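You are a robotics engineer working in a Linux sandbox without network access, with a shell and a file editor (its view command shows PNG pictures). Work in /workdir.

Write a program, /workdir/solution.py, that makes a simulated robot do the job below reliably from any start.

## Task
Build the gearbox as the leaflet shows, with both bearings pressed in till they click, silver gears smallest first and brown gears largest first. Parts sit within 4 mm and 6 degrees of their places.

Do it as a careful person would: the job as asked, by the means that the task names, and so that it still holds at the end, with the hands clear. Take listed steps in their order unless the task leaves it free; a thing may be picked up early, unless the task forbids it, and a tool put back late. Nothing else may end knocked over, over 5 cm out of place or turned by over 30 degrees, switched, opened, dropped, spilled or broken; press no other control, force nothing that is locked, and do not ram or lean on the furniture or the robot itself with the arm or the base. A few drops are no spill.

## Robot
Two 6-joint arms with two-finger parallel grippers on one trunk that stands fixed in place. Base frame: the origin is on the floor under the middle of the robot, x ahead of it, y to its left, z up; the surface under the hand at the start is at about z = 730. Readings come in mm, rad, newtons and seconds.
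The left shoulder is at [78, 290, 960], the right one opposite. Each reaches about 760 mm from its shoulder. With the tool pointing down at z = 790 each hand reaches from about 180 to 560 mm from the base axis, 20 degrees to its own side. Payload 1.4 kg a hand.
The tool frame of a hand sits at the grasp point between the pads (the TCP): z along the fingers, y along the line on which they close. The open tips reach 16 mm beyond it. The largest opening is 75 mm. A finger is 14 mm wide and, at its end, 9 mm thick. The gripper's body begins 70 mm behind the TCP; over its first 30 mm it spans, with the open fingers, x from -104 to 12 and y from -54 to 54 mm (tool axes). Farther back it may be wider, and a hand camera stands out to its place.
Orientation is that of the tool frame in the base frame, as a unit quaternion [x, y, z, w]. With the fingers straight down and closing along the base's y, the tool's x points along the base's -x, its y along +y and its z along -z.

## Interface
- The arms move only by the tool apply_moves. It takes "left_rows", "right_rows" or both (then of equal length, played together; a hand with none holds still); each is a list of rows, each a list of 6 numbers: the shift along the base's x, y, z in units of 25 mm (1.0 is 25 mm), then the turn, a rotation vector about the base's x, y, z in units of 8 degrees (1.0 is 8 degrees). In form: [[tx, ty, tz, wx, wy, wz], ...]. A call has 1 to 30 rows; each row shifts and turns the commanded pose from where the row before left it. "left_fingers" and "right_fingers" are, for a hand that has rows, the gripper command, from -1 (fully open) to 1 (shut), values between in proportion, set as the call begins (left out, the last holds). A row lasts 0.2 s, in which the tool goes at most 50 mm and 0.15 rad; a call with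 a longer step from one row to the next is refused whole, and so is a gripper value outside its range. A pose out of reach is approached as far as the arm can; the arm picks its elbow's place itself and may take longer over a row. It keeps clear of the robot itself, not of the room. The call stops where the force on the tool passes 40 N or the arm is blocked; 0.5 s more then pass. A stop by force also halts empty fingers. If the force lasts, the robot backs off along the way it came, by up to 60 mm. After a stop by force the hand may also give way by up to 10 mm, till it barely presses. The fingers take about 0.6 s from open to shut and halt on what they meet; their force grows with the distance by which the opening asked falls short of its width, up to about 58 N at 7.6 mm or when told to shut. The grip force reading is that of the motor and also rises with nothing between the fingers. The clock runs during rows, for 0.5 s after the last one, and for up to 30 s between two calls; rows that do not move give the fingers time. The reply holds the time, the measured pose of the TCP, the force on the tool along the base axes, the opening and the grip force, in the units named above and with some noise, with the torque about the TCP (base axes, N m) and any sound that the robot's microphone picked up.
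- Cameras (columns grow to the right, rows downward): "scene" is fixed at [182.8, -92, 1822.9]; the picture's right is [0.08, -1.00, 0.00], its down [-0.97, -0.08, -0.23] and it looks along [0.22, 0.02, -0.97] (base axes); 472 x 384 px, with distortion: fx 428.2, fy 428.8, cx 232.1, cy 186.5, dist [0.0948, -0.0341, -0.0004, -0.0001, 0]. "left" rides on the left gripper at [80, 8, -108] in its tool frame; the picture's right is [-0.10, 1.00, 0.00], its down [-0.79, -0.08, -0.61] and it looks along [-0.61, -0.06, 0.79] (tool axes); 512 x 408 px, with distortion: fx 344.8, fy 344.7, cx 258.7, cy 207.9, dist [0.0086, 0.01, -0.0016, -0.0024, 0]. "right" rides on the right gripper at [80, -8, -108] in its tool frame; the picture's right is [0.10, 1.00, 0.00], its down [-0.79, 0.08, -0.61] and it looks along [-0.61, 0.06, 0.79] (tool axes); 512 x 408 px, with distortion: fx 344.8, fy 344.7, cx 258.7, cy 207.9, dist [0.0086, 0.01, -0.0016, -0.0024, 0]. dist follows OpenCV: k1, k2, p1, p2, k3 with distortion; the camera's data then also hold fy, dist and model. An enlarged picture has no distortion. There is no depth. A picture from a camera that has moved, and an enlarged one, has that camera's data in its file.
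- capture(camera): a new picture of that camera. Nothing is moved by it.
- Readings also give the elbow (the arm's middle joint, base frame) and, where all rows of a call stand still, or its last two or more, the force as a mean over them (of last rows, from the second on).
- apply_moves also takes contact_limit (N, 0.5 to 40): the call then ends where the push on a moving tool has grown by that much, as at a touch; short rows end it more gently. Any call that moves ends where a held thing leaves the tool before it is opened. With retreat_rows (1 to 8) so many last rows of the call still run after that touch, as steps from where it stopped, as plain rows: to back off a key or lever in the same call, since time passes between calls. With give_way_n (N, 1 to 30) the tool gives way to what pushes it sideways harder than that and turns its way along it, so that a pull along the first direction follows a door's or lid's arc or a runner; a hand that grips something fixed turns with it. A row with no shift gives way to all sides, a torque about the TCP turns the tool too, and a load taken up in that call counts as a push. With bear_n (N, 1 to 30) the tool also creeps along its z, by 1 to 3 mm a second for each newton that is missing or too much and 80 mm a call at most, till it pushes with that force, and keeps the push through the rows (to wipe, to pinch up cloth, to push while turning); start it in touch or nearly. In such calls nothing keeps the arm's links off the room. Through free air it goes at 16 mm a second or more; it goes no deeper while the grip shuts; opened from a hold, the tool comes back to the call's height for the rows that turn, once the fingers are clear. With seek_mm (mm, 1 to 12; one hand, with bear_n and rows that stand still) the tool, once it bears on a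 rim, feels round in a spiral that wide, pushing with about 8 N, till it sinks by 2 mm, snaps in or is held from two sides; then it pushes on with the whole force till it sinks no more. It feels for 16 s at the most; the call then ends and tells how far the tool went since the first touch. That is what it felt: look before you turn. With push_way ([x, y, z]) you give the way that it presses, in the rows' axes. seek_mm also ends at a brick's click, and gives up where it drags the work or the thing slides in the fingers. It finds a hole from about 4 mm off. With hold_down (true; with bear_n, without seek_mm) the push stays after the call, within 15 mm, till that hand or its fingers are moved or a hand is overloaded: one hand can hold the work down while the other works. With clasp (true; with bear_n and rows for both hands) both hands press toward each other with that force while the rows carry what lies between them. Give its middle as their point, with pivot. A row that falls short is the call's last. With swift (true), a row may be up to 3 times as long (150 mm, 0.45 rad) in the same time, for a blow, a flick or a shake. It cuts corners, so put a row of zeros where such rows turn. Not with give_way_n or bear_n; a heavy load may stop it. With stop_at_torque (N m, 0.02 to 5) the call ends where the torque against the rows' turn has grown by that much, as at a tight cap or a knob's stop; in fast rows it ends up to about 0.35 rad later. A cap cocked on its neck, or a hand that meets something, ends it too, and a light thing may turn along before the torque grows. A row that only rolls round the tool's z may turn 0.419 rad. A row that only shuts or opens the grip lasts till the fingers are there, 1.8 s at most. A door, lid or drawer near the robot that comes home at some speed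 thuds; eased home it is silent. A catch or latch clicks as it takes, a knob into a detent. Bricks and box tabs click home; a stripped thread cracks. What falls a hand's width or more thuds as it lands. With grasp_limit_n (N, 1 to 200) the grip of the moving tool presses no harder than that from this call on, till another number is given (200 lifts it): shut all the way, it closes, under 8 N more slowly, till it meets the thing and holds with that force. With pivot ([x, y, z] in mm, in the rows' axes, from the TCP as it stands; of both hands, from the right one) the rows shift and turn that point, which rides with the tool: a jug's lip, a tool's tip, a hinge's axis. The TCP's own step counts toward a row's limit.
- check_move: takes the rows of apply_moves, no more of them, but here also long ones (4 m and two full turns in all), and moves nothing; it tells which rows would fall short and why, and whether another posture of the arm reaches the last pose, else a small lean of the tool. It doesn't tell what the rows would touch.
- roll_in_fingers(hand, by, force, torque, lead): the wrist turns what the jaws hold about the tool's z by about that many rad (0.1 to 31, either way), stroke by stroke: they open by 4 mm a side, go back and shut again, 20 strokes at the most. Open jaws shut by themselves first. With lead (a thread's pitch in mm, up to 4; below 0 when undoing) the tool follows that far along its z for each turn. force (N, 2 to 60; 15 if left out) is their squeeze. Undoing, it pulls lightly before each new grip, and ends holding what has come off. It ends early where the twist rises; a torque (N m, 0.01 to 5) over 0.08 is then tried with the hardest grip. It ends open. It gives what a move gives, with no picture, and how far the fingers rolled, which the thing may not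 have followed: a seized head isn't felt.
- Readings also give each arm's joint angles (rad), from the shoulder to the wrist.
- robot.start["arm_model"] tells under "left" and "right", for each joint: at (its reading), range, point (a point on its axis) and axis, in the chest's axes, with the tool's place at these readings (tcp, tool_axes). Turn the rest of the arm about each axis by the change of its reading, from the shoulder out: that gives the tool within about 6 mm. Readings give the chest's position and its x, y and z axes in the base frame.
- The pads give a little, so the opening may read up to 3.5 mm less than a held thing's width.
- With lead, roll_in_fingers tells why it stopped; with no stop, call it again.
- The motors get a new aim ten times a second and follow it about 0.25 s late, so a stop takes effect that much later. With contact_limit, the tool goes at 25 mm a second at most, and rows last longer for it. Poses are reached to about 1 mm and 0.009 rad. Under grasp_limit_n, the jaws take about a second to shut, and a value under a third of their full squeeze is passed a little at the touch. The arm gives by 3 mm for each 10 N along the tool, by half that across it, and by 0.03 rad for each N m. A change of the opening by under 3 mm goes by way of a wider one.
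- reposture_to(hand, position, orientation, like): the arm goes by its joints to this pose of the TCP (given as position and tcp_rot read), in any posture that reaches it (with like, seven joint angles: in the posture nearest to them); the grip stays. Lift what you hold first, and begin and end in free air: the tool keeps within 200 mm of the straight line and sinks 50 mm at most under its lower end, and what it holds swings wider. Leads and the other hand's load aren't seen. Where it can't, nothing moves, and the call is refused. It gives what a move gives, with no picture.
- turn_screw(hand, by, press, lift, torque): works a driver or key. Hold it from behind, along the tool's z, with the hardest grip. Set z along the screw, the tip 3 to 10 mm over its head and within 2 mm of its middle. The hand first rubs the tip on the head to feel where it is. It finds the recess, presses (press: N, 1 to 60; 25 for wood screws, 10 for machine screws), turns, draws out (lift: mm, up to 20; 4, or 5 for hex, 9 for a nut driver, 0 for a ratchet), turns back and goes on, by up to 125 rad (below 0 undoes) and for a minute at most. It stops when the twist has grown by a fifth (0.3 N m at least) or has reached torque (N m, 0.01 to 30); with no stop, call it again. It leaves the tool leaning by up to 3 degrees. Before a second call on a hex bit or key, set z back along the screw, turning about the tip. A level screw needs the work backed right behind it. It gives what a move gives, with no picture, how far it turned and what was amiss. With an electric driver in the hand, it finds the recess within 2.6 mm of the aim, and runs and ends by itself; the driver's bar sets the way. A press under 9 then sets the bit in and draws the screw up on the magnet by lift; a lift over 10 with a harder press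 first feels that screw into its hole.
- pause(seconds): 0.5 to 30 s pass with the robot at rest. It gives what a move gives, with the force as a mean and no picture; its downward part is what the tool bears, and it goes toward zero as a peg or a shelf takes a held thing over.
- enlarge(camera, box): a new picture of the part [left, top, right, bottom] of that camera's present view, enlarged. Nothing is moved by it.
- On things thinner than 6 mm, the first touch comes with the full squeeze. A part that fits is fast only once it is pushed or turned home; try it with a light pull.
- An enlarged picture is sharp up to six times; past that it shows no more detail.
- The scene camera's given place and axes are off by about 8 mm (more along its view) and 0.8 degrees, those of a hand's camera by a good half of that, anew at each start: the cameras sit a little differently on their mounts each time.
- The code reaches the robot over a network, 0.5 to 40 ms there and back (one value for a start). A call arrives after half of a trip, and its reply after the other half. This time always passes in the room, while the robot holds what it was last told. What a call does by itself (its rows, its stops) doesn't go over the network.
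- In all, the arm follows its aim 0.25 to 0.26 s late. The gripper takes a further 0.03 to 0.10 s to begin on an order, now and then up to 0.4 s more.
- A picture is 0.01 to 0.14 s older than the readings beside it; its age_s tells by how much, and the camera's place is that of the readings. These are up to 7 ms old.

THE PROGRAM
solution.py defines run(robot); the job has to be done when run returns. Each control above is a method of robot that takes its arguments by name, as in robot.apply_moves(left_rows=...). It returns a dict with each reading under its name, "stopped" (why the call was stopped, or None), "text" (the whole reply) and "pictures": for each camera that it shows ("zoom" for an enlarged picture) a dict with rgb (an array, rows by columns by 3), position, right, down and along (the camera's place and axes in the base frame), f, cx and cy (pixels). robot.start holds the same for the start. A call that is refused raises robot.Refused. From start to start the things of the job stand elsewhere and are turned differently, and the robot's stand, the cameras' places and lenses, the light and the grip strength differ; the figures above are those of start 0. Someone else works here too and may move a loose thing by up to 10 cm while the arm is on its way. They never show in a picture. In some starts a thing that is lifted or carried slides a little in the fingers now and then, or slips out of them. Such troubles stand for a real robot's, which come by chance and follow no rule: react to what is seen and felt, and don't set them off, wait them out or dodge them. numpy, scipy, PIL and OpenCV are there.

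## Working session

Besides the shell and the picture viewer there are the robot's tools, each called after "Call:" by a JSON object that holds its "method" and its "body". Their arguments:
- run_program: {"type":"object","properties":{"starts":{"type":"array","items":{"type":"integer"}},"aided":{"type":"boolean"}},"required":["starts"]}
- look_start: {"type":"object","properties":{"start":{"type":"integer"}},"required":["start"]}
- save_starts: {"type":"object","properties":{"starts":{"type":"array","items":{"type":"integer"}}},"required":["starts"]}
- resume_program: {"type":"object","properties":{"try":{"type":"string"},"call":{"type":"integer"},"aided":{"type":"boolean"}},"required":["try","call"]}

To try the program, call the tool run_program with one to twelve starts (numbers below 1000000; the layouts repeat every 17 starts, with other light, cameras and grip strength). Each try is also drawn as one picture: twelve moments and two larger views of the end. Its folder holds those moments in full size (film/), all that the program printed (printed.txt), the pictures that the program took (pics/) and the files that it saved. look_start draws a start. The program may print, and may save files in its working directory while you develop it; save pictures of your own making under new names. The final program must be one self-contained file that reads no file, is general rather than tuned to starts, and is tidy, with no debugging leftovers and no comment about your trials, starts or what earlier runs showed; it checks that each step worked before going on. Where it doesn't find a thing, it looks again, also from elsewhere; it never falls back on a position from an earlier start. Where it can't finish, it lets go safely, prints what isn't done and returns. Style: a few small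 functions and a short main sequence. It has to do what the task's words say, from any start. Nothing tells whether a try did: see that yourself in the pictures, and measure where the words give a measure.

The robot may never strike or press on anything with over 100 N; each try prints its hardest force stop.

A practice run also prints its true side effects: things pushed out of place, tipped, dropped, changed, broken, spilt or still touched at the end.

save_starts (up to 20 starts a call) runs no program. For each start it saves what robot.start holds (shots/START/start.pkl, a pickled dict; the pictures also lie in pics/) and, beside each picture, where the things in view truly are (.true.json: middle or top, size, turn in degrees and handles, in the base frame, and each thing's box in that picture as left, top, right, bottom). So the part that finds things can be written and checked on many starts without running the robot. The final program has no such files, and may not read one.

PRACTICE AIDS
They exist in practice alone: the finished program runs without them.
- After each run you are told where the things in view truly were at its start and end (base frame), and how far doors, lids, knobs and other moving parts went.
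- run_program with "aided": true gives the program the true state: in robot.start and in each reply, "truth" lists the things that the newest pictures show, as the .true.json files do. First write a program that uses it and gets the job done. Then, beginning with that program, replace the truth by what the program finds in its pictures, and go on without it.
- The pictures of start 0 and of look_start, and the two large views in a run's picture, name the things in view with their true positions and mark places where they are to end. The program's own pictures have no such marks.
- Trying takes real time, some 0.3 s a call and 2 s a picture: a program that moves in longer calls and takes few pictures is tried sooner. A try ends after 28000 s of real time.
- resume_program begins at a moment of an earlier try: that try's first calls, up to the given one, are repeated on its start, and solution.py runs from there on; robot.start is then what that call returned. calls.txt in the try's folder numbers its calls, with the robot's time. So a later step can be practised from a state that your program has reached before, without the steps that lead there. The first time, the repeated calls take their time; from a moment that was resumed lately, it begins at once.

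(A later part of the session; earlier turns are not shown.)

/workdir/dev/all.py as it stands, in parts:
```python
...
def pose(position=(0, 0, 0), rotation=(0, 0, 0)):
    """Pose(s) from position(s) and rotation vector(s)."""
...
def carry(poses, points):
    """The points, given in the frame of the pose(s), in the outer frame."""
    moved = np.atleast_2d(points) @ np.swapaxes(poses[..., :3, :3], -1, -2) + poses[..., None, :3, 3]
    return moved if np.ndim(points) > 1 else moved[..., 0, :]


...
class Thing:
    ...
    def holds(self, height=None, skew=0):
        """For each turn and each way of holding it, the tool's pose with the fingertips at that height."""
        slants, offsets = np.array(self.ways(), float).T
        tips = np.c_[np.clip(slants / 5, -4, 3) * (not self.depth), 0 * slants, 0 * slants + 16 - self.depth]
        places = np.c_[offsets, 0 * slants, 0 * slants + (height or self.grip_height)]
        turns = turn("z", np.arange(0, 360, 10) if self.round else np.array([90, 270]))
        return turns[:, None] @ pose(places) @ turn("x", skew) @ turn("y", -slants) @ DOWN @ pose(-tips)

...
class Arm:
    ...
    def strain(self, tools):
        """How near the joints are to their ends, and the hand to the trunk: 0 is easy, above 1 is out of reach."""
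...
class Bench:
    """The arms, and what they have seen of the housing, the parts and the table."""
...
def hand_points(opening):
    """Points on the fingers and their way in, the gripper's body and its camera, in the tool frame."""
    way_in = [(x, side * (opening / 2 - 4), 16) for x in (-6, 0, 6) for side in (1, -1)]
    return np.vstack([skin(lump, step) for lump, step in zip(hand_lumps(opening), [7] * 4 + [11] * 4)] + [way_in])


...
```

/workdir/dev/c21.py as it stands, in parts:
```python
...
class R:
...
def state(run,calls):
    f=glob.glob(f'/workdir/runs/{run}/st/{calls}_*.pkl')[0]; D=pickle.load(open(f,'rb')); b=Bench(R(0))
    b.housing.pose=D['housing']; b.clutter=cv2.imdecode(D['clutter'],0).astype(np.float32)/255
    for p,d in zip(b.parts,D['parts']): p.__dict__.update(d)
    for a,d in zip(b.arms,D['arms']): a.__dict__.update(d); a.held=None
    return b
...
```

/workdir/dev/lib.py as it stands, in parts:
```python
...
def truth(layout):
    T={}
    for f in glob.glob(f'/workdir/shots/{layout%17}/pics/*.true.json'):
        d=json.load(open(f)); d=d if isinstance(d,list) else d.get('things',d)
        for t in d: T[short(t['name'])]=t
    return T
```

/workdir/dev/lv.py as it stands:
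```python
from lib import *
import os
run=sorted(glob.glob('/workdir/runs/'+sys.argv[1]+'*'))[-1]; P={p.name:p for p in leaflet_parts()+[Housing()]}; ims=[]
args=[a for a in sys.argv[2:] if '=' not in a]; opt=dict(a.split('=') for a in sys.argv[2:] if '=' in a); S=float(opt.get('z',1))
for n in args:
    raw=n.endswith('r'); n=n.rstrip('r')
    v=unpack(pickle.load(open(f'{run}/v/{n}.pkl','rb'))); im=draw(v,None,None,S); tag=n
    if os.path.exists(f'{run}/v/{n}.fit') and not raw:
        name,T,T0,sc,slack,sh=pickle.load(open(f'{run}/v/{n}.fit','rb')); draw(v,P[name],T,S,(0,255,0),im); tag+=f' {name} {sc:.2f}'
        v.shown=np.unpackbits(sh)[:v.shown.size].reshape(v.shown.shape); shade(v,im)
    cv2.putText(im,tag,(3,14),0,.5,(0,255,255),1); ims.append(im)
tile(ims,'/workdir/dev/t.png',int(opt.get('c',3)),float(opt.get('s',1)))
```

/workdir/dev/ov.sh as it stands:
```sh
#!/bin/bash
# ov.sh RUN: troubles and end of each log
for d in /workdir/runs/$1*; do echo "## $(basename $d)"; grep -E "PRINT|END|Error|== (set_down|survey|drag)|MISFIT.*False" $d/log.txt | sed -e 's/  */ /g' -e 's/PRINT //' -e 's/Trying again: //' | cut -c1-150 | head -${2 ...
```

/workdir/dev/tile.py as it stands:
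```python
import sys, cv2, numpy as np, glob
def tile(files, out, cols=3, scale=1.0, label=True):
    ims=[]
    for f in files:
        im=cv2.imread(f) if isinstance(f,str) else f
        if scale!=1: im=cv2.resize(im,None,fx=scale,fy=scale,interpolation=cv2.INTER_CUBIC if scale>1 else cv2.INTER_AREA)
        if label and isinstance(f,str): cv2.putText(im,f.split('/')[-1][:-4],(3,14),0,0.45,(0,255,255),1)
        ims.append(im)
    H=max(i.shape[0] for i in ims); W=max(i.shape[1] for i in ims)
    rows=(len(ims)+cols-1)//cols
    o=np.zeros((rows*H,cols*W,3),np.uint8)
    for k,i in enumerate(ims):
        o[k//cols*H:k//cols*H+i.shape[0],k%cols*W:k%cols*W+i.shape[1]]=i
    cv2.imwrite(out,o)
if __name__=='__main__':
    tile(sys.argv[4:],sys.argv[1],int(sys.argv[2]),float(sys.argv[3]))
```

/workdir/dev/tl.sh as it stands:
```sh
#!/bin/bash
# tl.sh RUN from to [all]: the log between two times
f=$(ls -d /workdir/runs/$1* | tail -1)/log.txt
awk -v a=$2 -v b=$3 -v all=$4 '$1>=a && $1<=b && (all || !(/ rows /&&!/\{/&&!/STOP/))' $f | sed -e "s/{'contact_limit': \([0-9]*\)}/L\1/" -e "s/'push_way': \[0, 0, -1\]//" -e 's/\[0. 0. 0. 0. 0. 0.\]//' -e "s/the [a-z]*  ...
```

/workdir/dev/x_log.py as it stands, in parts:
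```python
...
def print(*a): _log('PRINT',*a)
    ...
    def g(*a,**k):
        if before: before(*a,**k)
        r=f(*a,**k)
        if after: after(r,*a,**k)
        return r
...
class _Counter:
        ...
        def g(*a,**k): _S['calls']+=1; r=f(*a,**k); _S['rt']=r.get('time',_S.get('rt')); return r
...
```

View /workdir/dev/t.png

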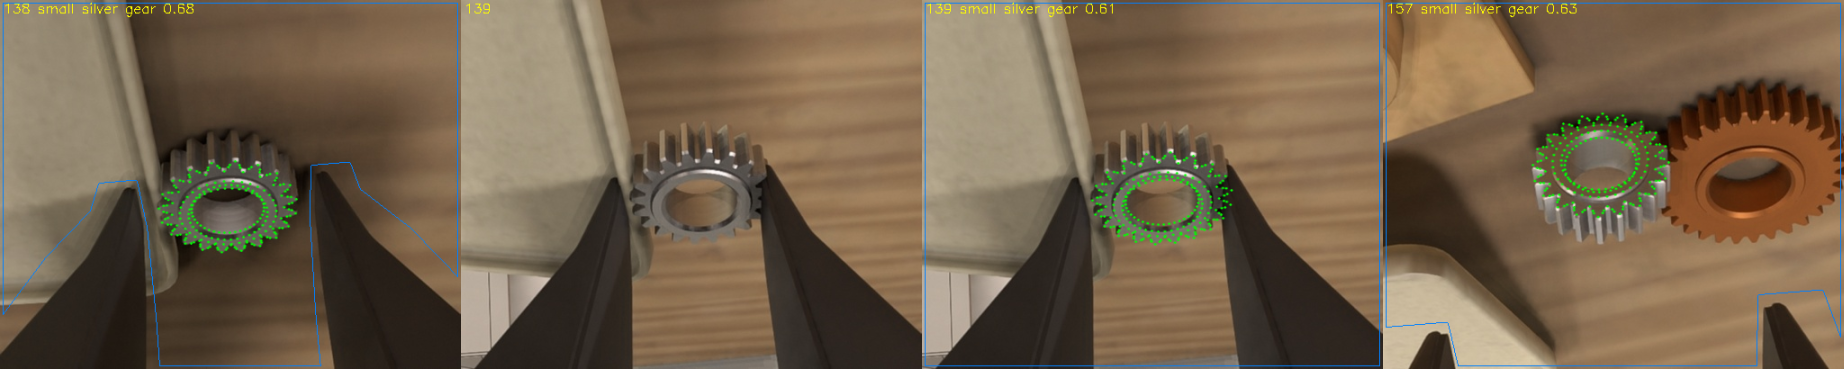

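```bash
cd /workdir/dev; grep -n "plan small silver" ../runs/031_start20/log.txt | head -4 | cut -c1-170; ls ../runs/031_start20/st | tr '\n' ' '; cat > c26.py <<'EOF'
from c21 import *
# clutter map round a point: c26.py RUN:calls x y [r]
ims=[]
for a in sys.argv[1:]:
    run,calls,x,y=a.split(':'); b=state(run,calls); x,y=int(x),int(y); r=70
    c=b.clutter[y+700-r:y+700+r,x-r:x+r]; im=cv2.cvtColor(cv2.resize((c*255).astype(np.uint8),None,fx=4,fy=4,interpolation=0),cv2.COLOR_GRAY2BGR)
    ims.append(cv2.rotate(cv2.flip(im,0),cv2.ROTATE_90_COUNTERCLOCKWISE))
tile(ims,'t1.png',3)
EOF
python3 c26.py 031_start20:362:602:223; grep -n "see#13[0-4]" ../runs/031_start20/log.txt | cut -c1-150; python3 lv.py 031_start20 133r 134r z=1 c=2 s=1.2; python3 -c "
from tile import *
tile(['t1.png','t.png'],'t.png',1,label=False)"
```

```text
361: 543.0  plan small silver gear cost 14.4 left slant 0 off 0 pitch 0 head 90 skew 0 play 14 at [602.8 225.2 730.9]
367: 563.9  plan small silver gear cost 11.6 left slant 15 off 3 pitch 15 head 0 skew 0 play 14 at [601.8 224.2 731. ]
420: 734.7  plan small silver gear cost 35.1 left slant -78 off 7 pitch 12 head -20 skew 0 play 14 at [490.1 248.  746.2]
430: 747.0  plan small silver gear cost 35.3 left slant -78 off 7 pitch 12 head -20 skew 0 play 14 at [490.7 246.6 746.1]
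118_175.0.pkl 138_218.9.pkl 153_238.7.pkl 171_276.1.pkl 190_316.7.pkl 205_335.2.pkl 225_376.2.pkl 249_412.9.pkl 251_412.9.pkl 274_450.2.pkl 295_479.4.pkl 297_479.4.pkl 317_522.8.pkl 332_539.8.pkl 339_544.0.pkl 362_598.5.pkl 417_735.7.pkl 425_748.0.pkl 433_759.7.pkl 441_771.3.pkl 449_782.5.pkl 457_793.8.pkl 465_805.4.pkl 473_817.2.pkl 481_829.7.pkl 489_842.0.pkl 497_853.4.pkl 505_865.3.pkl 513_877.2.pkl 521_888.5.pkl 529_899.4.pkl 539_913.1.pkl 547_925.2.pkl 98_139.1.pkl 355: 538.8   see#130 large brown gear 0.16 c0.0 [409.5 -50.1 801.5] d [16.8  8.9  1.4] tilt 7.2
357: 543.0   see#131 housing 0.75 c1.0 [392.6 -36.8 750.1] d [-0.7 -0.3  0.1] tilt 0.2
358: 543.0   see#132 large brown gear 0.72 c1.0 [393.  -58.5 774. ] d [  0.3   0.6 -26.1] tilt 0.4
366: 563.9   see#133 small silver gear 0.82 c1.0 [601.7 224.3 731. ] d [-1.1 -1.   0.1] tilt 0.9
```

View /workdir/dev/t.png

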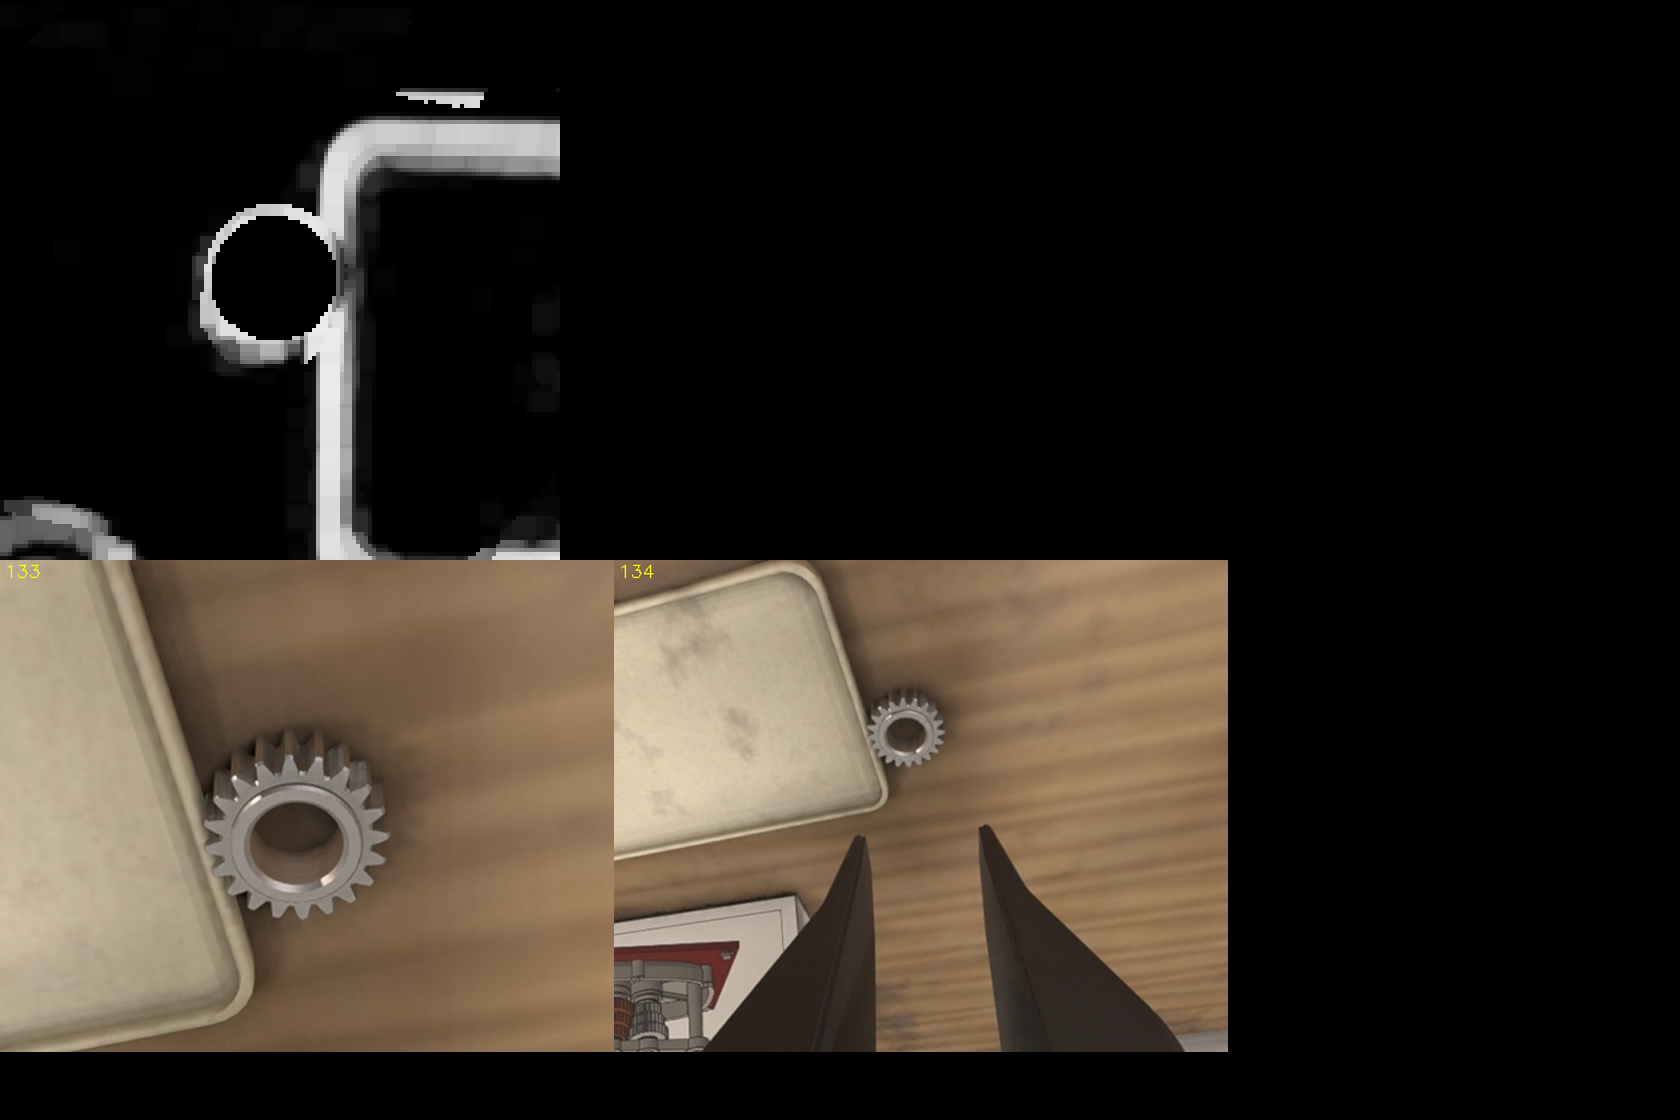

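```bash
cd /workdir/dev; f() { grep -v "steer\|err \|see.*housing" | cut -c1-180; }; ./tl.sh 031_start25 650 720 | f | head -22; echo; ./tl.sh 031_start28 140 178 | f | grep -E "plan|hold|==|PRINT" | head -6; echo;  ./tl.sh 031_start32 230 461 | f | grep -vE "L14|find#" | head -60
```

```text
 651.0 r rows 5 [3.6 -3.6 -12.1 0.6 -1.9 -0.3] L14 -> [415.5 -59.2 856.7] F [0.8 1.2 -0.3] w 45.4 s0.00 
 651.0 see#164 medium brown gear 0.57 c1.0 [415.7 -59.2 839.2] d [0. 0. 0.] tilt 0.3
 651.0 hold medium brown gear [6.8 -0. 16.5] slant 24.8 side 0.0 w 45.4
 653.8 r rows 5 [3.5 -2.9 -7.2 0.3 -0.1 -0.3] L14 -> [420.1 -62.1 852.2] F [-2.1 -2.8 -1.8] w 45.4 s0.00 
 656.5 r rows 6 [-1.4 1.5 -1.9 -0.3 0.5 0.5] L14 -> [418.8 -60.6 851.2] F [-0.7 -0.7 0.1] w 45.4 s0.00 
 658.5 r rows 6 [-2.5 1.3 -2.9 0. -0.1 0.2] L14 -> [415. -61.1 848.8] F [0.7 0.1 0.1] w 45.4 s0.00 
 660.7 r rows 7 [2.1 -0.3 2.2 0.5 -0.5 -0.3] L14 -> [413.5 -60.3 846.7] F [2.1 2.5 -1.1] w 45.4 s0.00 
 662.9 r rows 7 [2.4 0.2 3.7 0.5 -0.3 -0.2] L14 -> [420.4 -59.8 854.8] F [0.7 1.7 0. ] w 45.4 s0.00 
 664.9 r rows 6 [-1.9 0.9 -3. -0.2 0.5 0.2] L14 -> [417.2 -62.1 851.7] F [0.8 1.2 -0.5] w 45.4 s0.00 
 667.2 r rows 8 [0. 0. -33.8 0. 0. -0. ] L13 -> [414.1 -58.6 819.1] F [-1.1 1. 0.8] w 45.4 s0.00 
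 668.8 r rows 3 fingers -0.46 -> [418. -58.1 817.4] F [-1.4 -0.1 1.2] w 54.5 s0.00 
 672.4 == make_fast medium brown gear calls 423
 672.4 == inspect medium brown gear calls 423
 672.4 see#174 medium brown gear 0.67 c0.9 [417.3 -60.5 786.3] d [0.2 0.1 -15.6] tilt 0.2
 672.4 MISFIT medium brown gear True [-0.5 0.4 -0.2] 0.0
 672.4 == pick medium silver gear calls 425
 672.4 plan medium silver gear cost 28.2 right slant 40 off 2 pitch 41 head 3 skew 0 play 14 at [712.7 -243.5 740.2]
 679.2 see#175 medium silver gear 0.71 c1.0 [717. -249.6 736.5] d [4.3 -6.2 -3.7] tilt 0.1
 679.2 plan medium silver gear cost 23.3 right slant 50 off 5 pitch 50 head -3 skew 0 play 14 at [717. -249.6 736.5]
 686.9 r rows 3 fingers -0.36 -> [649.1 -243.5 854. ] F [-2. 0.4 -0.7] w 51.5 s0.00 
 692.0 r rows 23 [51. -5.3 -74.4 0.6 -0.1 -1.4] L14 -> [699.2 -248.7 785. ] F [-2.7 -0.1 1.3] w 51.5 s0.00 
 692.0 see#177 medium silver gear 0.57 c1.0 [715.7 -251.7 738. ] d [-1.3 -2.1 1.5] tilt 0.2

 144.7 plan small bearing cost 36.0 right slant 25 off 3 pitch 26 head 35 skew 8 play 12 at [555.9 -57.8 741.4]
 177.4 == deliver right small bearing calls 120
 177.4 hold small bearing [1.4 0.2 14.7] slant 26.5 side 6.7 w 27.1
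 177.4 == set_down right calls 121
 177.4 PRINT Trying again: there is no room to set the small bearing down.
 177.4 == deliver right small bearing calls 122

 239.4 see#66 small bearing 0.91 c1.0 [321.5 291.4 731.5] d [-2.7 0.8 -1.2] tilt 0.8
 239.4 plan small bearing cost 2.2 left slant 0 off 0 pitch 0 head -81 skew 0 play 14 at [321.4 291.4 731.5]
 254.0 l rows 3 fingers -0.12 -> [323. 294.7 857.8] F [2.2 0.9 0. ] w 41.8 s0.00 
 259.5 see#68 small bearing 0.96 c1.0 [322.6 290.8 732.7] d [1.2 -0.6 1.3] tilt 0.4
 261.8 see#69 small bearing 0.86 c1.0 [322.8 290.5 734.8] d [0.2 -0.4 2.1] tilt 1.9
 264.1 see#70 small bearing 0.88 c1.0 [322.1 290.2 734.7] d [-0.7 -0.2 -0.1] tilt 1.9
 265.6 see#71 small bearing 0.83 c1.0 [322.5 289.4 732.5] d [0.4 -0.6 -2.2] tilt 1.1
 266.5 see#72 small bearing 0.83 c1.0 [322.6 288.1 732.9] d [0. -1.4 0.3] tilt 1.1
 269.2 l rows 5 fingers 1 -> [322.7 288.2 748.8] F [-1.5 0. 0.5] w 26.5 s0.00 
 269.2 SOUND thud clicks 0
 275.5 l rows 3 fingers -0.12 -> [325. 288.2 858.9] F [2.8 0.7 -0.9] w 42.4 s0.00 
 275.5 PRINT Trying again: the small bearing is not where it should be.
 275.5 == survey
 282.1 see#74 small bearing 0.93 c1.0 [326. 292.6 732. ] d [0. -0. -0.] tilt 0.5
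 282.1 map small bearing [326 293 732] 0.93; large bearing [629 122 740] 0.81; silver shaft [465 -106 776] 0.68; brown shaft [425 299 766] 0.79; large brown gear [569 35 741] 0.78;
 282.1 == pick small bearing calls 178
 282.1 plan small bearing cost 6.1 left slant 0 off 0 pitch 0 head 7 skew 0 play 14 at [326. 292.6 732. ]
 288.0 see#75 small bearing 0.92 c1.0 [326.5 289.7 732.1] d [0.4 -2.9 0.1] tilt 0.8
 288.0 plan small bearing cost 4.0 left slant 5 off 1 pitch 5 head 4 skew 0 play 14 at [326.4 289.7 732.1]
 296.7 l rows 3 fingers -0.12 -> [321.7 287.3 857. ] F [2.6 0.2 -0.3] w 42.4 s0.00 
 302.2 see#77 small bearing 0.91 c1.0 [327.2 289.6 732.5] d [0.8 -0.2 0.4] tilt 0.4
 304.4 see#78 small bearing 0.89 c1.0 [326. 289.4 732. ] d [-1.2 -0.1 -0.5] tilt 0.8
 305.8 see#79 small bearing 0.83 c1.0 [326.8 289.8 732.3] d [0.8 0.4 0.3] tilt 1.0
 307.8 l rows 5 fingers 1 -> [327.4 288.2 748.7] F [-1.3 0.2 2.6] w 26.7 s0.00 
 312.7 == deliver left small bearing calls 195
 312.7 see#80 small bearing 0.83 c1.0 [331.5 290.6 842.6] d [1.8 0. -2.5] tilt 2.7
 312.7 hold small bearing [-1.2 -0.2 18.9] slant 5.0 side -0.0 w 26.7
 312.7 == place left small bearing calls 196
 326.2 see#82 small bearing 0.73 c1.0 [388.7 -0.3 773.4] d [0.4 0.4 0.9] tilt 3.2
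 326.2 hold small bearing [-0.6 -0.1 18. ] slant 5.0 side -0.0 w 26.7
 332.2 l rows 4 [0. 0. -14.5 -0. 0. 0. ] L13 -> [392.7 -1.6 776.3] F [-0.4 -0.6 11.7] w 26.7 s0.00 
 349.3 l rows 10 {'bear_n': 15, , 'seek_mm': 6} -> [390. -4.2 777.4] F [-3. 2.2 7.3] w 26.7 s0.00 went: [0.3, -0.1, -0.1]
 350.9 l rows 3 fingers 0.04 -> [390.7 -0.7 776.3] F [-4. 3.7 7.4] w 36.2 s0.00 
 354.9 == make_fast small bearing calls 214
 354.9 == inspect small bearing calls 214
 354.9 see#89 small bearing 0.91 c1.0 [393.4 -1.1 762.5] d [1.3 2.1 3.4] tilt 2.3
 354.9 MISFIT small bearing True [0.8 0.8 2.5] 0.0
 354.9 == press left small bearing calls 216
 360.9 l rows 3 fingers 0.51 -> [392.6 -2.2 863.9] F [1.7 -1.5 -0.5] w 18.4 s0.00 
 370.9 SOUND snap clicks 1
 373.1 l rows 6 [0. 0. -24. -0. 0. -0.] L12 -> [392.6 -0.9 780.1] F [-0.5 0.4 1.8] w 18.4 s0.00 STOP force heard: snap
 377.2 == inspect small bearing calls 229
 377.2 see#94 small bearing 0.91 c1.0 [392.1 -3.1 757.3] d [-1.2 -2. -5.1] tilt 6.7
 382.7 see#96 small bearing 0.88 c1.0 [391.5 -1.3 762.1] d [-0.6 1.7 4.8] tilt 6.3
 382.7 MISFIT small bearing True [-0.6 0.6 2.1] 0.0
 382.7 == pick large bearing calls 235
 382.7 plan large bearing cost 26.6 left slant 50 off 5 pitch 33 head -22 skew 0 play 14 at [629.5 121.7 740.2]
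 388.2 see#97 large bearing 0.84 c1.0 [632.1 119.6 743. ] d [2.6 -2.1 2.8] tilt 21.7
 388.2 plan large bearing cost 22.7 left slant 50 off 5 pitch 33 head -23 skew 0 play 14 at [632.1 119.6 743. ]
 398.4 l rows 3 fingers -0.43 -> [604.2 151.4 866.4] F [-5.9 0.5 -0.5] w 54.6 s0.00 
 403.7 see#99 large bearing 0.78 c0.8 [631.1 117.7 743.4] d [-1. -1.9 0.4] tilt 22.5
 410.7 l rows 3 fingers -0.43 -> [621.8 126.3 760.5] F [-3.6 0.9 0.4] w 54.3 s0.00 
 410.7 PRINT Trying again: the large bearing is not where it should be.
 416.9 == survey
 419.5 see#101 large bearing 0.78 c1.0 [696.1 84.7 737.9] d [-2.2 1.1 2.4] tilt 0.8
 419.5 map large bearing [696 85 738] 0.78; silver shaft [465 -106 776] 0.68; brown shaft [423 298 768] 0.79; large brown gear [569 35 741] 0.78; small silver gear [575 239 740] 0.
 419.5 == pick large bearing calls 256
 419.5 plan large bearing cost 26.2 left slant 50 off 5 pitch 50 head -23 skew 0 play 14 at [696.1 84.6 737.9]
 424.6 see#102 large bearing 0.79 c1.0 [701.3 81.9 734.1] d [5.3 -2.8 -3.8] tilt 2.0
 424.6 plan large bearing cost 24.9 left slant 50 off 5 pitch 50 head -12 skew 0 play 14 at [701.1 81.8 734.1]
```

```bash
cd /workdir/dev; f() { grep -v "steer\|err \|see.*housing" | cut -c1-180; }; ./tl.sh 031_start25 692 718 | f | cut -c1-150; echo; ./tl.sh 031_start32 398 411 | f;  ./tl.sh 031_start32 425 461 | f | cut -c1-150; grep -E "see#(178|179|180)" ../runs/031_start25/log.txt >/dev/null; python3 lv.py 031_start25 177 178 179 z=1 c=3 s=0.9; mv t.png t1.png;  python3 lv.py 031_start32 99 104 105 z=1 c=3 s=0.9; python3 -c "
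from tile import *
tile(['t1.png','t.png'],'t.png',1,label=False)"
```

```text
 692.0 r rows 23 [51. -5.3 -74.4 0.6 -0.1 -1.4] L14 -> [699.2 -248.7 785. ] F [-2.7 -0.1 1.3] w 51.5 s0.00 
 692.0 see#177 medium silver gear 0.57 c1.0 [715.7 -251.7 738. ] d [-1.3 -2.1 1.5] tilt 0.2
 694.2 r rows 7 [-1.4 -0.3 -20.4 0.1 0.2 0.1] L14 -> [696.3 -248.8 761.9] F [-4.9 -0.5 1. ] w 51.5 s0.00 
 694.2 see#178 medium silver gear 0.55 c1.0 [714.4 -249.2 738. ] d [-1.4 2.4 0.1] tilt 0.2
 696.3 r rows 7 [2.3 0.3 2.7 0. -0.6 0.1] L14 -> [698. -249.3 765.4] F [-2.1 0.3 0.7] w 51.5 s0.00 
 696.3 see#179 medium silver gear 0.55 c1.0 [714.8 -249.3 737.3] d [0.4 -0.1 -0.8] tilt 0.8
 697.8 r rows 4 [-1.3 0.1 -17.8 -0. 0. -0. ] L14 -> [697.1 -249.4 750.2] F [-1.7 0.5 1.1] w 51.5 s0.00 
 703.1 r rows 3 fingers -0.36 -> [699. -247.2 748.3] F [-1.2 -0.2 -0.4] w 51.1 s0.00 
 703.1 PRINT Trying again: the medium silver gear is not where it should be.
 709.5 == survey
 712.2 find#180 medium silver gear 0 0.63 [750. -248. 740.] t1 | 0.63 [750. -248. 740.] t1 | 0.63 [750. -248. 740.] t1
 712.2 see#181 medium silver gear 0.70 c1.0 [751.3 -248.2 738.8] d [1.1 0.3 -0.8] tilt 0.3
 712.2 map medium silver gear [751 -248 739] 0.70; small brown gear [567 94 739] 0.78; large silver gear [452 -170 741] 0.92; bridge [394 -274 734] 0.
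 712.2 == pick medium silver gear calls 449
 712.2 plan medium silver gear cost 539.0 right slant 50 off 5 pitch 50 head 25 skew 0 play 14 at [751.4 -248.2 738.8]
 717.1 see#182 medium silver gear 0.69 c1.0 [751.9 -248.8 740.6] d [0.5 -0.6 1.8] tilt 0.3
 717.1 plan medium silver gear cost 539.4 right slant 50 off 5 pitch 50 head 25 skew 0 play 14 at [751.9 -248.7 740.6]
 717.1 PRINT Trying again: there is no way to take the medium silver gear.
 717.1 == pick medium silver gear calls 454
 717.1 plan medium silver gear cost 543.2 right slant 50 off 2 pitch 50 head -15 skew 0 play 14 at [751.9 -248.7 740.6]

 398.4 l rows 3 fingers -0.43 -> [604.2 151.4 866.4] F [-5.9 0.5 -0.5] w 54.6 s0.00 
 403.7 l rows 19 [18.7 -22.7 -69.4 0.9 0.8 -0.4] L14 -> [617.4 129.9 790.5] F [0.6 0.5 0.7] w 54.6 s0.00 
 403.7 see#99 large bearing 0.78 c0.8 [631.1 117.7 743.4] d [-1. -1.9 0.4] tilt 22.5
 405.7 l rows 6 [5.5 -3.8 -9.8 0.3 0. 0.9] L14 -> [624.1 126.3 781.8] F [0. 0.6 0.8] w 54.6 s0.09 
 407.2 l rows 5 [-1.9 0.4 -21.4 -0. -0. -0. ] L14 -> [620.3 126.8 759.8] F [0.1 1.4 2. ] w 54.6 s0.00 
 410.7 l rows 3 fingers -0.43 -> [621.8 126.3 760.5] F [-3.6 0.9 0.4] w 54.3 s0.00 
 410.7 PRINT Trying again: the large bearing is not where it should be.
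 433.2 l rows 3 fingers -0.43 -> [627.7 96.7 850.1] F [3.5 -1. -1.6] w 54.3 s0.00 
 438.5 l rows 24 [56.5 -11.2 -73.4 -0.4 -0.5 0.2] L14 -> [686.2 86.2 782.5] F [-2.6 0.7 2.2] w 54.3 s0.00 
 438.5 see#104 large bearing 0.77 c1.0 [698.8 83.4 736.8] d [-2.3 1.6 2.7] tilt 1.2
 440.9 l rows 7 [-4.9 0.2 -19.9 0.1 0.9 -0.6] L14 -> [681.4 86.4 763.2] F [0. 0.2 1. ] w 54.3 s0.00 
 442.2 l rows 4 [0.6 0.6 -14.1 -0. -0. 0. ] L14 -> [679.6 87.4 748.5] F [-1.5 1.4 1.5] w 54.3 s0.00 
 447.1 l rows 3 fingers -0.43 -> [680.9 86.9 747.3] F [2. -1.3 0.7] w 53.5 s0.00 
 447.1 PRINT Trying again: the large bearing is not where it should be.
 453.5 == survey
 456.2 find#105 large bearing 0 0.92 [721. 82. 735.] t2 | 0.92 [721. 82. 735.] t2 | 0.92 [721. 82. 735.] t2
 456.2 see#106 large bearing 0.77 c1.0 [716.1 83.2 738.5] d [-4.6 1.6 3.6] tilt 2.1
 456.2 map large bearing [716 83 739] 0.77; silver shaft [465 -106 776] 0.68; brown shaft [423 298 768] 0.79; large brown gear [569 35 741] 0.78; smal
 456.2 == pick large bearing calls 277
 456.2 plan large bearing cost 533.2 left slant 40 off 2 pitch 40 head -17 skew 0 play 14 at [716.3 83.1 738.5]
 460.3 see#107 large bearing 0.74 c1.0 [714.7 82.2 737.7] d [-1.6 -0.9 -0.8] tilt 2.2
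 460.3 plan large bearing cost 533.1 left slant 40 off 2 pitch 40 head -29 skew 0 play 14 at [714.9 82.1 737.7]
 460.3 PRINT Trying again: there is no way to take the large bearing.
 460.3 == pick large bearing calls 282
 460.3 plan large bearing cost 538.6 left slant 40 off 2 pitch 40 head -9 skew 0 play 14 at [714.9 82.1 737.7]
```

View /workdir/dev/t.png

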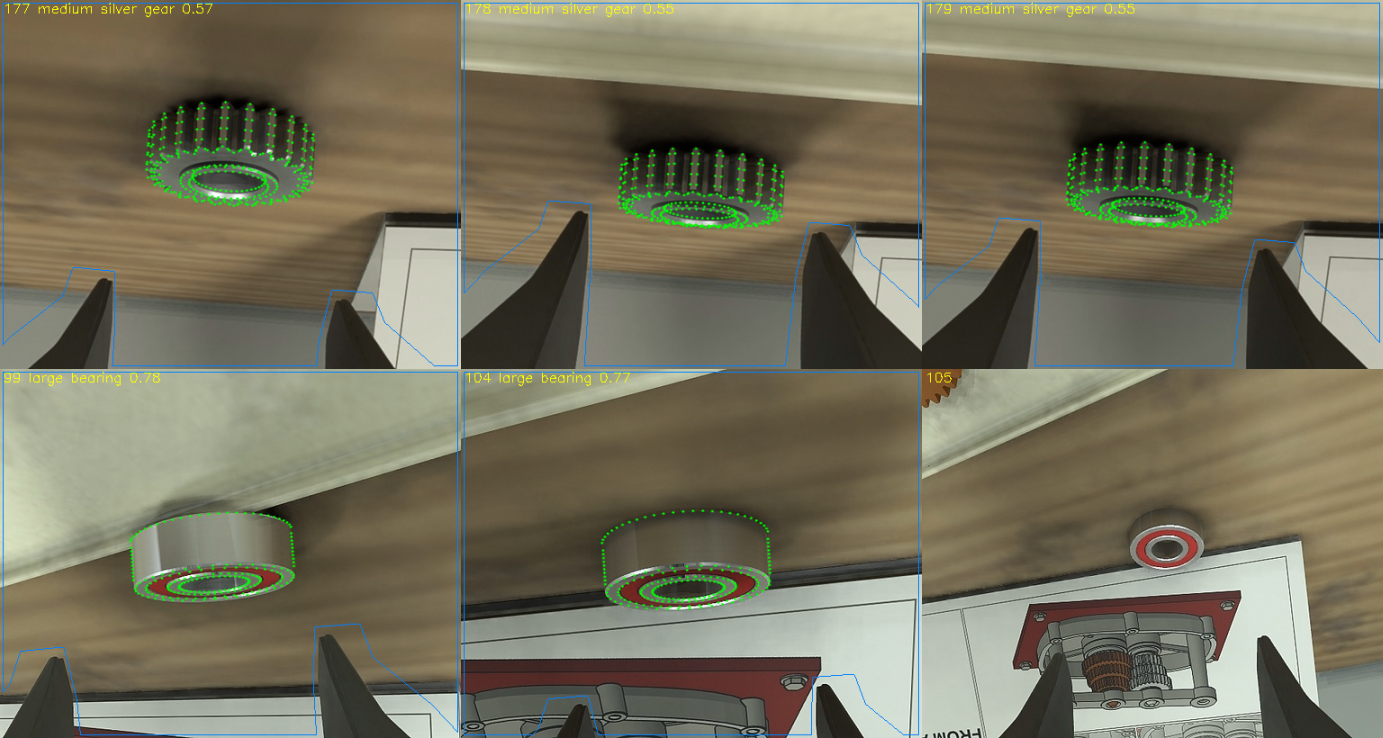

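```bash
cd /workdir/dev; cat c6.py | head -40; cat > c27.py <<'EOF'
from c21 import *
b=Bench(R(0)); a=b.arms[1]; g=b.parts[8]
for far in (640,660,680,690,700,710,720):
    g.pose=pose((60+far,-300,730)); out=[]
    for slant,off,h in ((30,0,4.5),(40,0,4.5),(45,0,4.5),(50,0,4.5),(55,0,4.5),(55,-8,9),(55,-14,13),(60,-14,13)):
        g.ways=lambda:[(slant,off)]; T=g.pose@g.holds(h)[0,0]; out.append('%.2f/%3.0f'%(a.strain(T),carry(T,hand_points(50))[:,2].min()-730))
    print(far,*out)
for L in range(17):
    T=truth(L); print(L,[(k,round(min(np.hypot(t['middle'][0]-60,t['middle'][1]-s*300) for s in(1,-1)))) for k,t in T.items() if k in [p.name for p in b.parts] and min(np.hypot(t['middle'][0]-60,t['middle'][1]-s*300) for s in(1,-1))>615],end='; ')
EOF
python3 c27.py
```

```text
from lib import *
class R: 
    def __init__(s,l): s.start=pickle.load(open(f'/workdir/shots/{l}/start.pkl','rb'))
HX={}
for L in (map(int,sys.argv[1:]) if len(sys.argv)>1 else range(17)):
    b=Bench(R(L)); b.clutter[:]=0; T=truth(L)
    ref=T.get('black spring cap') or None
    if ref: h=np.array(ref['centre'][:2])+(-65,-465)
    else:
        c=[t for t in T.values() if 'drain' in t['name']]; h=np.array(c[0]['centre'][:2])+(-65,502) if c else None
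    if L==6: h=np.array([375.,-5])
    if h is None: print(L,'no housing',list(T)); continue
    b.housing.pose=pose((*h,730))
    for p in b.parts:
        if p.name not in T: continue
        t=T[p.name]; Rr=turn('z',t['yaw']+(90 if p.name=='bridge' else 0))@turn('y',t['tilt'] if p.name!='bridge' else 0)
        if 0<t['tilt']<45 and abs(t['centre'][0]-h[0])<95 and abs(t['centre'][1]-h[1])<115: Rr=turn('y',t['tilt']*np.sign(t['centre'][0]-h[0]))
        p.pose=pose(t['centre'])@Rr@pose(-p.middle)
    S=[p for p in b.parts[3:] if shut_in(b,p)]
    for p in S: r=plan_pick(b,p); print('shut in',p.name,round(r[0]),r[1].name,r[3],np.round(p.measure(r[2])),'st%.2f'%r[1].strain(p.pose@r[2]),end='; '); p.pose=None
    out=[]; t0=time.time()
    for p in b.parts:
        if p.pose is not None:
            p.pose=raised(p.pose,max(-p.clearance(),0))
            c,arm,hold,play=plan_pick(b,p); on=seat_effort(b,arm,Relief(b,p),p,hold[None])[0][0]; sl=np.degrees(np.arctan2(-hold[2,0],-hold[2,2]))
            if c>14 or on>14: out.append(f"{p.name}{p.place.round().astype(int).tolist()} t{tilt_of(p.pose):.0f} {c:.0f}/{on:.0f} {arm.name[0]} s{sl:.0f} o{p.measure(hold)[1]:.0f} p{play} k{np.degrees(hold[2,1]):.0f} st{arm.strain(p.pose@hold):.2f}")
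        p.pose=b.seat(p); p.fitted=True
    print(L,h,'; '.join(out))
640 1.43/  2 0.48/  2 0.05/  2 0.00/  1 0.00/ -4 0.00/  1 0.00/  5 0.00/ -9
660 1.88/  2 0.94/  2 0.50/  2 0.10/  1 0.00/ -4 0.00/  1 0.00/  5 0.00/ -9
680 2.34/  2 1.39/  2 0.96/  2 0.55/  1 0.20/ -4 0.01/  1 0.00/  5 0.00/ -9
690 2.56/  2 1.62/  2 1.18/  2 0.78/  1 0.42/ -4 0.23/  1 0.09/  5 0.00/ -9
700 2.79/  2 1.85/  2 1.41/  2 1.01/  1 0.65/ -4 0.46/  1 0.32/  5 0.00/ -9
710 3.02/  2 2.07/  2 1.64/  2 1.24/  1 0.87/ -4 0.69/  1 0.54/  5 0.22/ -9
720 3.25/  2 2.30/  2 1.86/  2 1.46/  1 1.10/ -4 0.91/  1 0.77/  5 0.45/ -9Traceback (most recent call last):
  File "/workdir/dev/c27.py", line 9, in <module>
    T=truth(L); print(L,[(k,round(min(np.hypot(t['middle'][0]-60,t['middle'][1]-s*300) for s in(1,-1)))) for k,t in T.items() if k in [p.name for p in b.parts] and min(np.hypot(t['middle'][0]-60,t['middle'][1]-s*300) for s in(1,-1))>615],end='; ')
                                                                                                                                                                    ~~~^^^^^^^^^^^^^^^^^^^^^^^^^^^^^^^^^^^^^^^^^^^^^^^^^^^^^^^^^^^^^^^^^
  File "/workdir/dev/c27.py", line 9, in <genexpr>
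    T=truth(L); print(L,[(k,round(min(np.hypot(t['middle'][0]-60,t['middle'][1]-s*300) for s in(1,-1)))) for k,t in T.items() if k in [p.name for p in b.parts] and min(np.hypot(t['middle'][0]-60,t['middle'][1]-s*300) for s in(1,-1))>615],end='; ')
                                                                                                                                                                                 ~^^^^^^^^^^
KeyError: 'middle'
```

```bash
cd /workdir/dev; f() { grep -v "steer\|err \|see.*housing\|find#" | cut -c1-170; }; ./tl.sh 031_start48 630 662 all | f; echo; ./ov.sh 031_start48 40 | tail -n +14;  for a in "21 175 188" "23 622 635" "24 560 570" "24 835 851"; do set -- $a; echo "# $1"; ./tl.sh 031_start$1 $2 $3 | f | tail -5; done; grep -h -A3 "== survey" ../runs/031_start2[134]/log.txt | grep -E "find#" | cut -c1-120
```

```text
 630.4 r rows 7 [-58.8 -11.8 67.1 -0. -0. 0. ] -> [304.8 -253. 864.5] F [3. 0.3 -1.8] w 15.1 s0.42 
 630.4 == deliver right silver shaft calls 342
 630.4 see#117 silver shaft 0.65 c1.0 [293.8 -256.6 851.3] d [-0.5 -0.1 -2. ] tilt 94.1
 630.4 hold silver shaft [-1.8 0.1 15.8] slant 62.9 side -0.3 w 15.1
 630.4 == set_down right calls 343
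 641.7 r rows 23 [115.8 57.6 28.2 32.9 -88.1 4.3] -> [414.6 -196.1 866.5] F [-1.1 0. 0.8] w 15.1 s0.49 
 643.7 r rows 2 [6.5 2.1 26.2 0.4 -1.8 0.6] -> [424.9 -193.3 893.6] F [-0.2 2.1 -1.7] w 15.1 s0.35 
 649.9 r rows 23 [53. 17.6 -82.5 -0.5 0.8 -0. ] L14 -> [475.1 -175.2 810.7] F [-1.5 -1.4 0.6] w 15.1 s0.00 
 651.6 r rows 6 [2.3 0.5 -14.1 0.3 -0.8 -0.3] L14 -> [476.6 -174.6 796.3] F [-2.2 0.4 0.8] w 15.1 s0.00 
 654.9 r rows 14 [0. 0. -16.8 0. 0. 0. ] L7 -> [478.3 -174.4 783.9] F [-3. 0.3 3.1] w 15.1 s0.00 
 658.3 r rows 14 [0. 0. -16.8 0. 0. 0. ] L7 -> [486.6 -171.7 780.3] F [-2.3 0.1 7.3] w 15.0 s0.00 
 661.0 r rows 14 [0. 0. -16.8 0. 0. 0. ] L7 -> [494.6 -168.6 781.4] F [-5.2 -1.2 10. ] w 15.0 s0.00 STOP force
 661.0 PRINT Trying again: the silver shaft did not get down to the table.

 779.7 == survey
 818.5 == set_down left calls 420
 877.0 the fingers did not get down round the silver shaft.
 916.0 the fingers did not get down round the silver shaft.
 952.3 the fingers did not get down round the silver shaft.
 989.0 the fingers did not get down round the silver shaft.
1032.5 == set_down left calls 541
1088.5 == set_down left calls 569
1170.1 == set_down left calls 600
1731.1 The gearbox is built.
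1738.6 END real 1796 cpu 251 calls 955 fitted 11 clicks 2 housing [315.5 -57.7 730. ]
# 21
 185.6 r rows 20 [1.9 4.5 -76.7 1.2 3.3 -0.7] L14 -> [251.5 46.4 785.4] F [0. -0.4 0.5] w 61.0 s0.59 
 185.6 see#48 medium brown gear 0.52 c1.0 [246.5 50.1 738.8] d [2. 0.1 2.6] tilt 0.2
 187.8 r rows 7 [-1.8 0.7 -15.7 0.1 -0.1 0.2] L14 -> [248.6 47.6 769.3] F [-0.7 -0.2 1.3] w 61.0 s0.71 
 187.8 see#49 medium brown gear 0.40 c0.9 [243.3 53.3 738.2] d [-3.1 3.2 -0.7] tilt 0.5
 187.8 PRINT Trying again: the medium brown gear is not where it should be.
# 23
 622.3 plan small silver gear cost 12.6 right slant 15 off 3 pitch 15 head 13 skew 0 play 14 at [576.9 -147.7 736.7]
 630.4 r rows 3 fingers -0.19 -> [551.1 -152.6 851.3] F [5.2 1.3 -0.5] w 44.6 s0.17 
 634.9 r rows 19 [24.6 4.7 -67.9 1.2 -1. 0.3] L14 -> [576.4 -144.9 789.5] F [-3.3 -0.8 1.1] w 44.6 s0.28 
 634.9 see#153 small silver gear 0.07 c1.0 [586.3 -144. 710.6] d [9.4 3.7 -26.1] tilt 16.6
 634.9 PRINT Trying again: the small silver gear is not where it should be.
# 24
 562.7 see#139 small silver gear 0.59 c1.0 [555.2 31. 738.8] d [-0.4 -0.2 -0.4] tilt 0.7
 564.6 l rows 5 fingers 1 -> [551.6 29.8 755.4] F [-5.3 2.7 4.8] w 29.0 s0.13 
 569.9 l rows 3 fingers -0.19 -> [554.3 30.5 855.2] F [-5.4 1.8 -0.9] w 44.9 s0.55 
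 569.9 PRINT Trying again: the small silver gear is not where it should be.
 569.9 == survey
# 24
 843.4 l rows 4 [-0.1 1.1 -13.7 -0. 0. 0. ] L14 -> [603.3 106.6 752.2] F [-1.5 0.5 1.6] w 59.7 s0.07 
 843.4 see#210 large silver gear 0.61 c1.0 [609.8 108.5 738.9] d [1.6 0.3 -0.1] tilt 0.7
 845.4 l rows 5 fingers 1 -> [604.6 107.3 753.1] F [-0.4 -0.1 2.4] w 44.0 s0.06 
 850.3 l rows 3 fingers -0.57 -> [605. 104.1 848. ] F [1.1 -0.5 0.6] w 59.5 s0.39 
 850.3 PRINT Trying again: the large silver gear is not where it should be.
 644.0   find#154 small silver gear 0 0.77 [573. -47. 736.] t0 | 0.77 [572. -48. 737.] t0 | 0.68 [572. -49. 748.] t80
 572.6   find#140 small silver gear 0 0.67 [568.  37. 740.] t1 | 0.67 [568.  37. 740.] t1 | 0.60 [567.  37. 751.] t77
 855.4   find#211 large silver gear 0 0.65 [614. 108. 738.] t1 | 0.65 [614. 108. 737.] t1 | 0.50 [607. 111. 758.] t80
```

```bash
cd /workdir/dev; f() { grep -v "steer\|err \|see.*housing\|find#" | cut -c1-170; }; ./tl.sh 031_start48 735 877 | f | grep -E "plan|PRINT|==|hold"; ./tl.sh 031_start48 862 877 | f | tail -9; ./tl.sh 031_start48 877 1200 | f | grep -E "plan|PRINT|==|hold" | awk '/plan/{l=$0;next} {if(l)print l; l=""; print}'
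```

```text
 768.9 == pick silver shaft calls 391
 768.9 plan silver shaft cost 1.1 left slant 20 off 0 pitch 23 head 45 skew 0 play 14 at [383.3 270.3 772.5]
 779.7 PRINT Trying again: the silver shaft is not where it should be.
 779.7 == survey
 783.3 == pick silver shaft calls 400
 783.3 plan silver shaft cost 95.9 left slant 120 off 0 pitch 26 head 62 skew 0 play 14 at [395.5 303.4 737.9]
 788.2 plan silver shaft cost 96.1 left slant 120 off 0 pitch 26 head 60 skew 0 play 14 at [394.1 302.9 737.4]
 818.5 == deliver left silver shaft calls 419
 818.5 hold silver shaft [-1.1 0.1 11.3] slant 119.7 side 0.0 w 15.1
 818.5 == set_down left calls 420
 844.2 == pick silver shaft calls 429
 844.2 plan silver shaft cost 68.8 left slant 65 off 0 pitch 29 head 37 skew 0 play 14 at [300.5 151.2 747.9]
 852.0 plan silver shaft cost 70.3 left slant 65 off 0 pitch 25 head 39 skew 0 play 14 at [304.8 149.6 739.9]
 877.0 PRINT Trying again: the fingers did not get down round the silver shaft.
 873.6 l rows 5 [-0.4 0.3 -18.2 -0. -0. -0. ] L14 -> [304.1 156.2 762.8] F [-0.1 5. 13.4] w 30.1 s0.00 
 873.6 see#132 silver shaft 0.65 c1.0 [295.5 147.4 749.5] d [-1.7 0.3 0.2] tilt 96.5
 874.8 l rows 2 [0.5 0.9 -4.8 0. 0. 0. ] L14 -> [304.8 154.8 764.3] F [1.2 7. 19.4] w 30.1 s0.00 
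 874.8 see#133 silver shaft 0.63 c1.0 [295.5 146.4 748. ] d [-0. -1. -1.5] tilt 97.2
 875.9 l rows 2 [0.3 1.1 -5.2 -0. 0. -0. ] L14 -> [302.1 155.5 762.4] F [2.3 9. 26.5] w 29.6 s0.00 
 875.9 see#134 silver shaft 0.63 c1.0 [293.9 147.2 747.8] d [-1.5 0.8 -0.2] tilt 97.7
 877.0 l rows 2 [0.1 1.3 -5.6 0. -0. 0. ] L14 -> [301.4 155.4 761.5] F [3. 10.8 29.2] w 29.6 s0.00 
 877.0 see#135 silver shaft 0.64 c1.0 [292.2 147.5 745.7] d [-1.7 0.2 -2.1] tilt 97.9
 877.0 PRINT Trying again: the fingers did not get down round the silver shaft.
 877.0 PRINT Trying again: the fingers did not get down round the silver shaft.
 883.5 == pick silver shaft calls 452
 890.6 plan silver shaft cost 78.1 left slant 65 off 0 pitch 30 head 44 skew 0 play 14 at [302.1 149.2 745.2]
 916.0 PRINT Trying again: the fingers did not get down round the silver shaft.
 922.0 == pick silver shaft calls 475
 929.0 plan silver shaft cost 81.4 left slant 65 off 0 pitch 30 head 34 skew 0 play 14 at [303.4 148.4 743.4]
 952.3 PRINT Trying again: the fingers did not get down round the silver shaft.
 958.9 == pick silver shaft calls 498
 966.2 plan silver shaft cost 85.5 left slant 65 off 0 pitch 34 head 49 skew 0 play 14 at [298.8 143.3 747.2]
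 989.0 PRINT Trying again: the fingers did not get down round the silver shaft.
 995.2 == pick silver shaft calls 521
1002.2 plan silver shaft cost 89.2 left slant 110 off 0 pitch 16 head 41 skew 0 play 14 at [301.7 151.8 746.9]
1032.5 == deliver left silver shaft calls 540
1032.5 hold silver shaft [-0.2 0.1 10.8] slant 110.1 side 0.2 w 15.1
1032.5 == set_down left calls 541
1060.8 == pick silver shaft calls 551
1063.9 plan silver shaft cost 87.5 left slant 100 off 0 pitch 11 head 1 skew 0 play 14 at [525.6 247.9 737. ]
1088.5 == deliver left silver shaft calls 568
1088.5 hold silver shaft [-0.6 0.1 10.7] slant 100.4 side -0.1 w 15.3
1088.5 == set_down left calls 569
1128.3 == pick silver shaft calls 582
1138.4 plan silver shaft cost 73.1 left slant 65 off 0 pitch 30 head 83 skew 0 play 14 at [497.9 24. 743.3]
1170.1 == deliver left silver shaft calls 599
1170.1 hold silver shaft [-2.4 0.1 13.2] slant 64.3 side 0.1 w 15.3
1170.1 == set_down left calls 600
```

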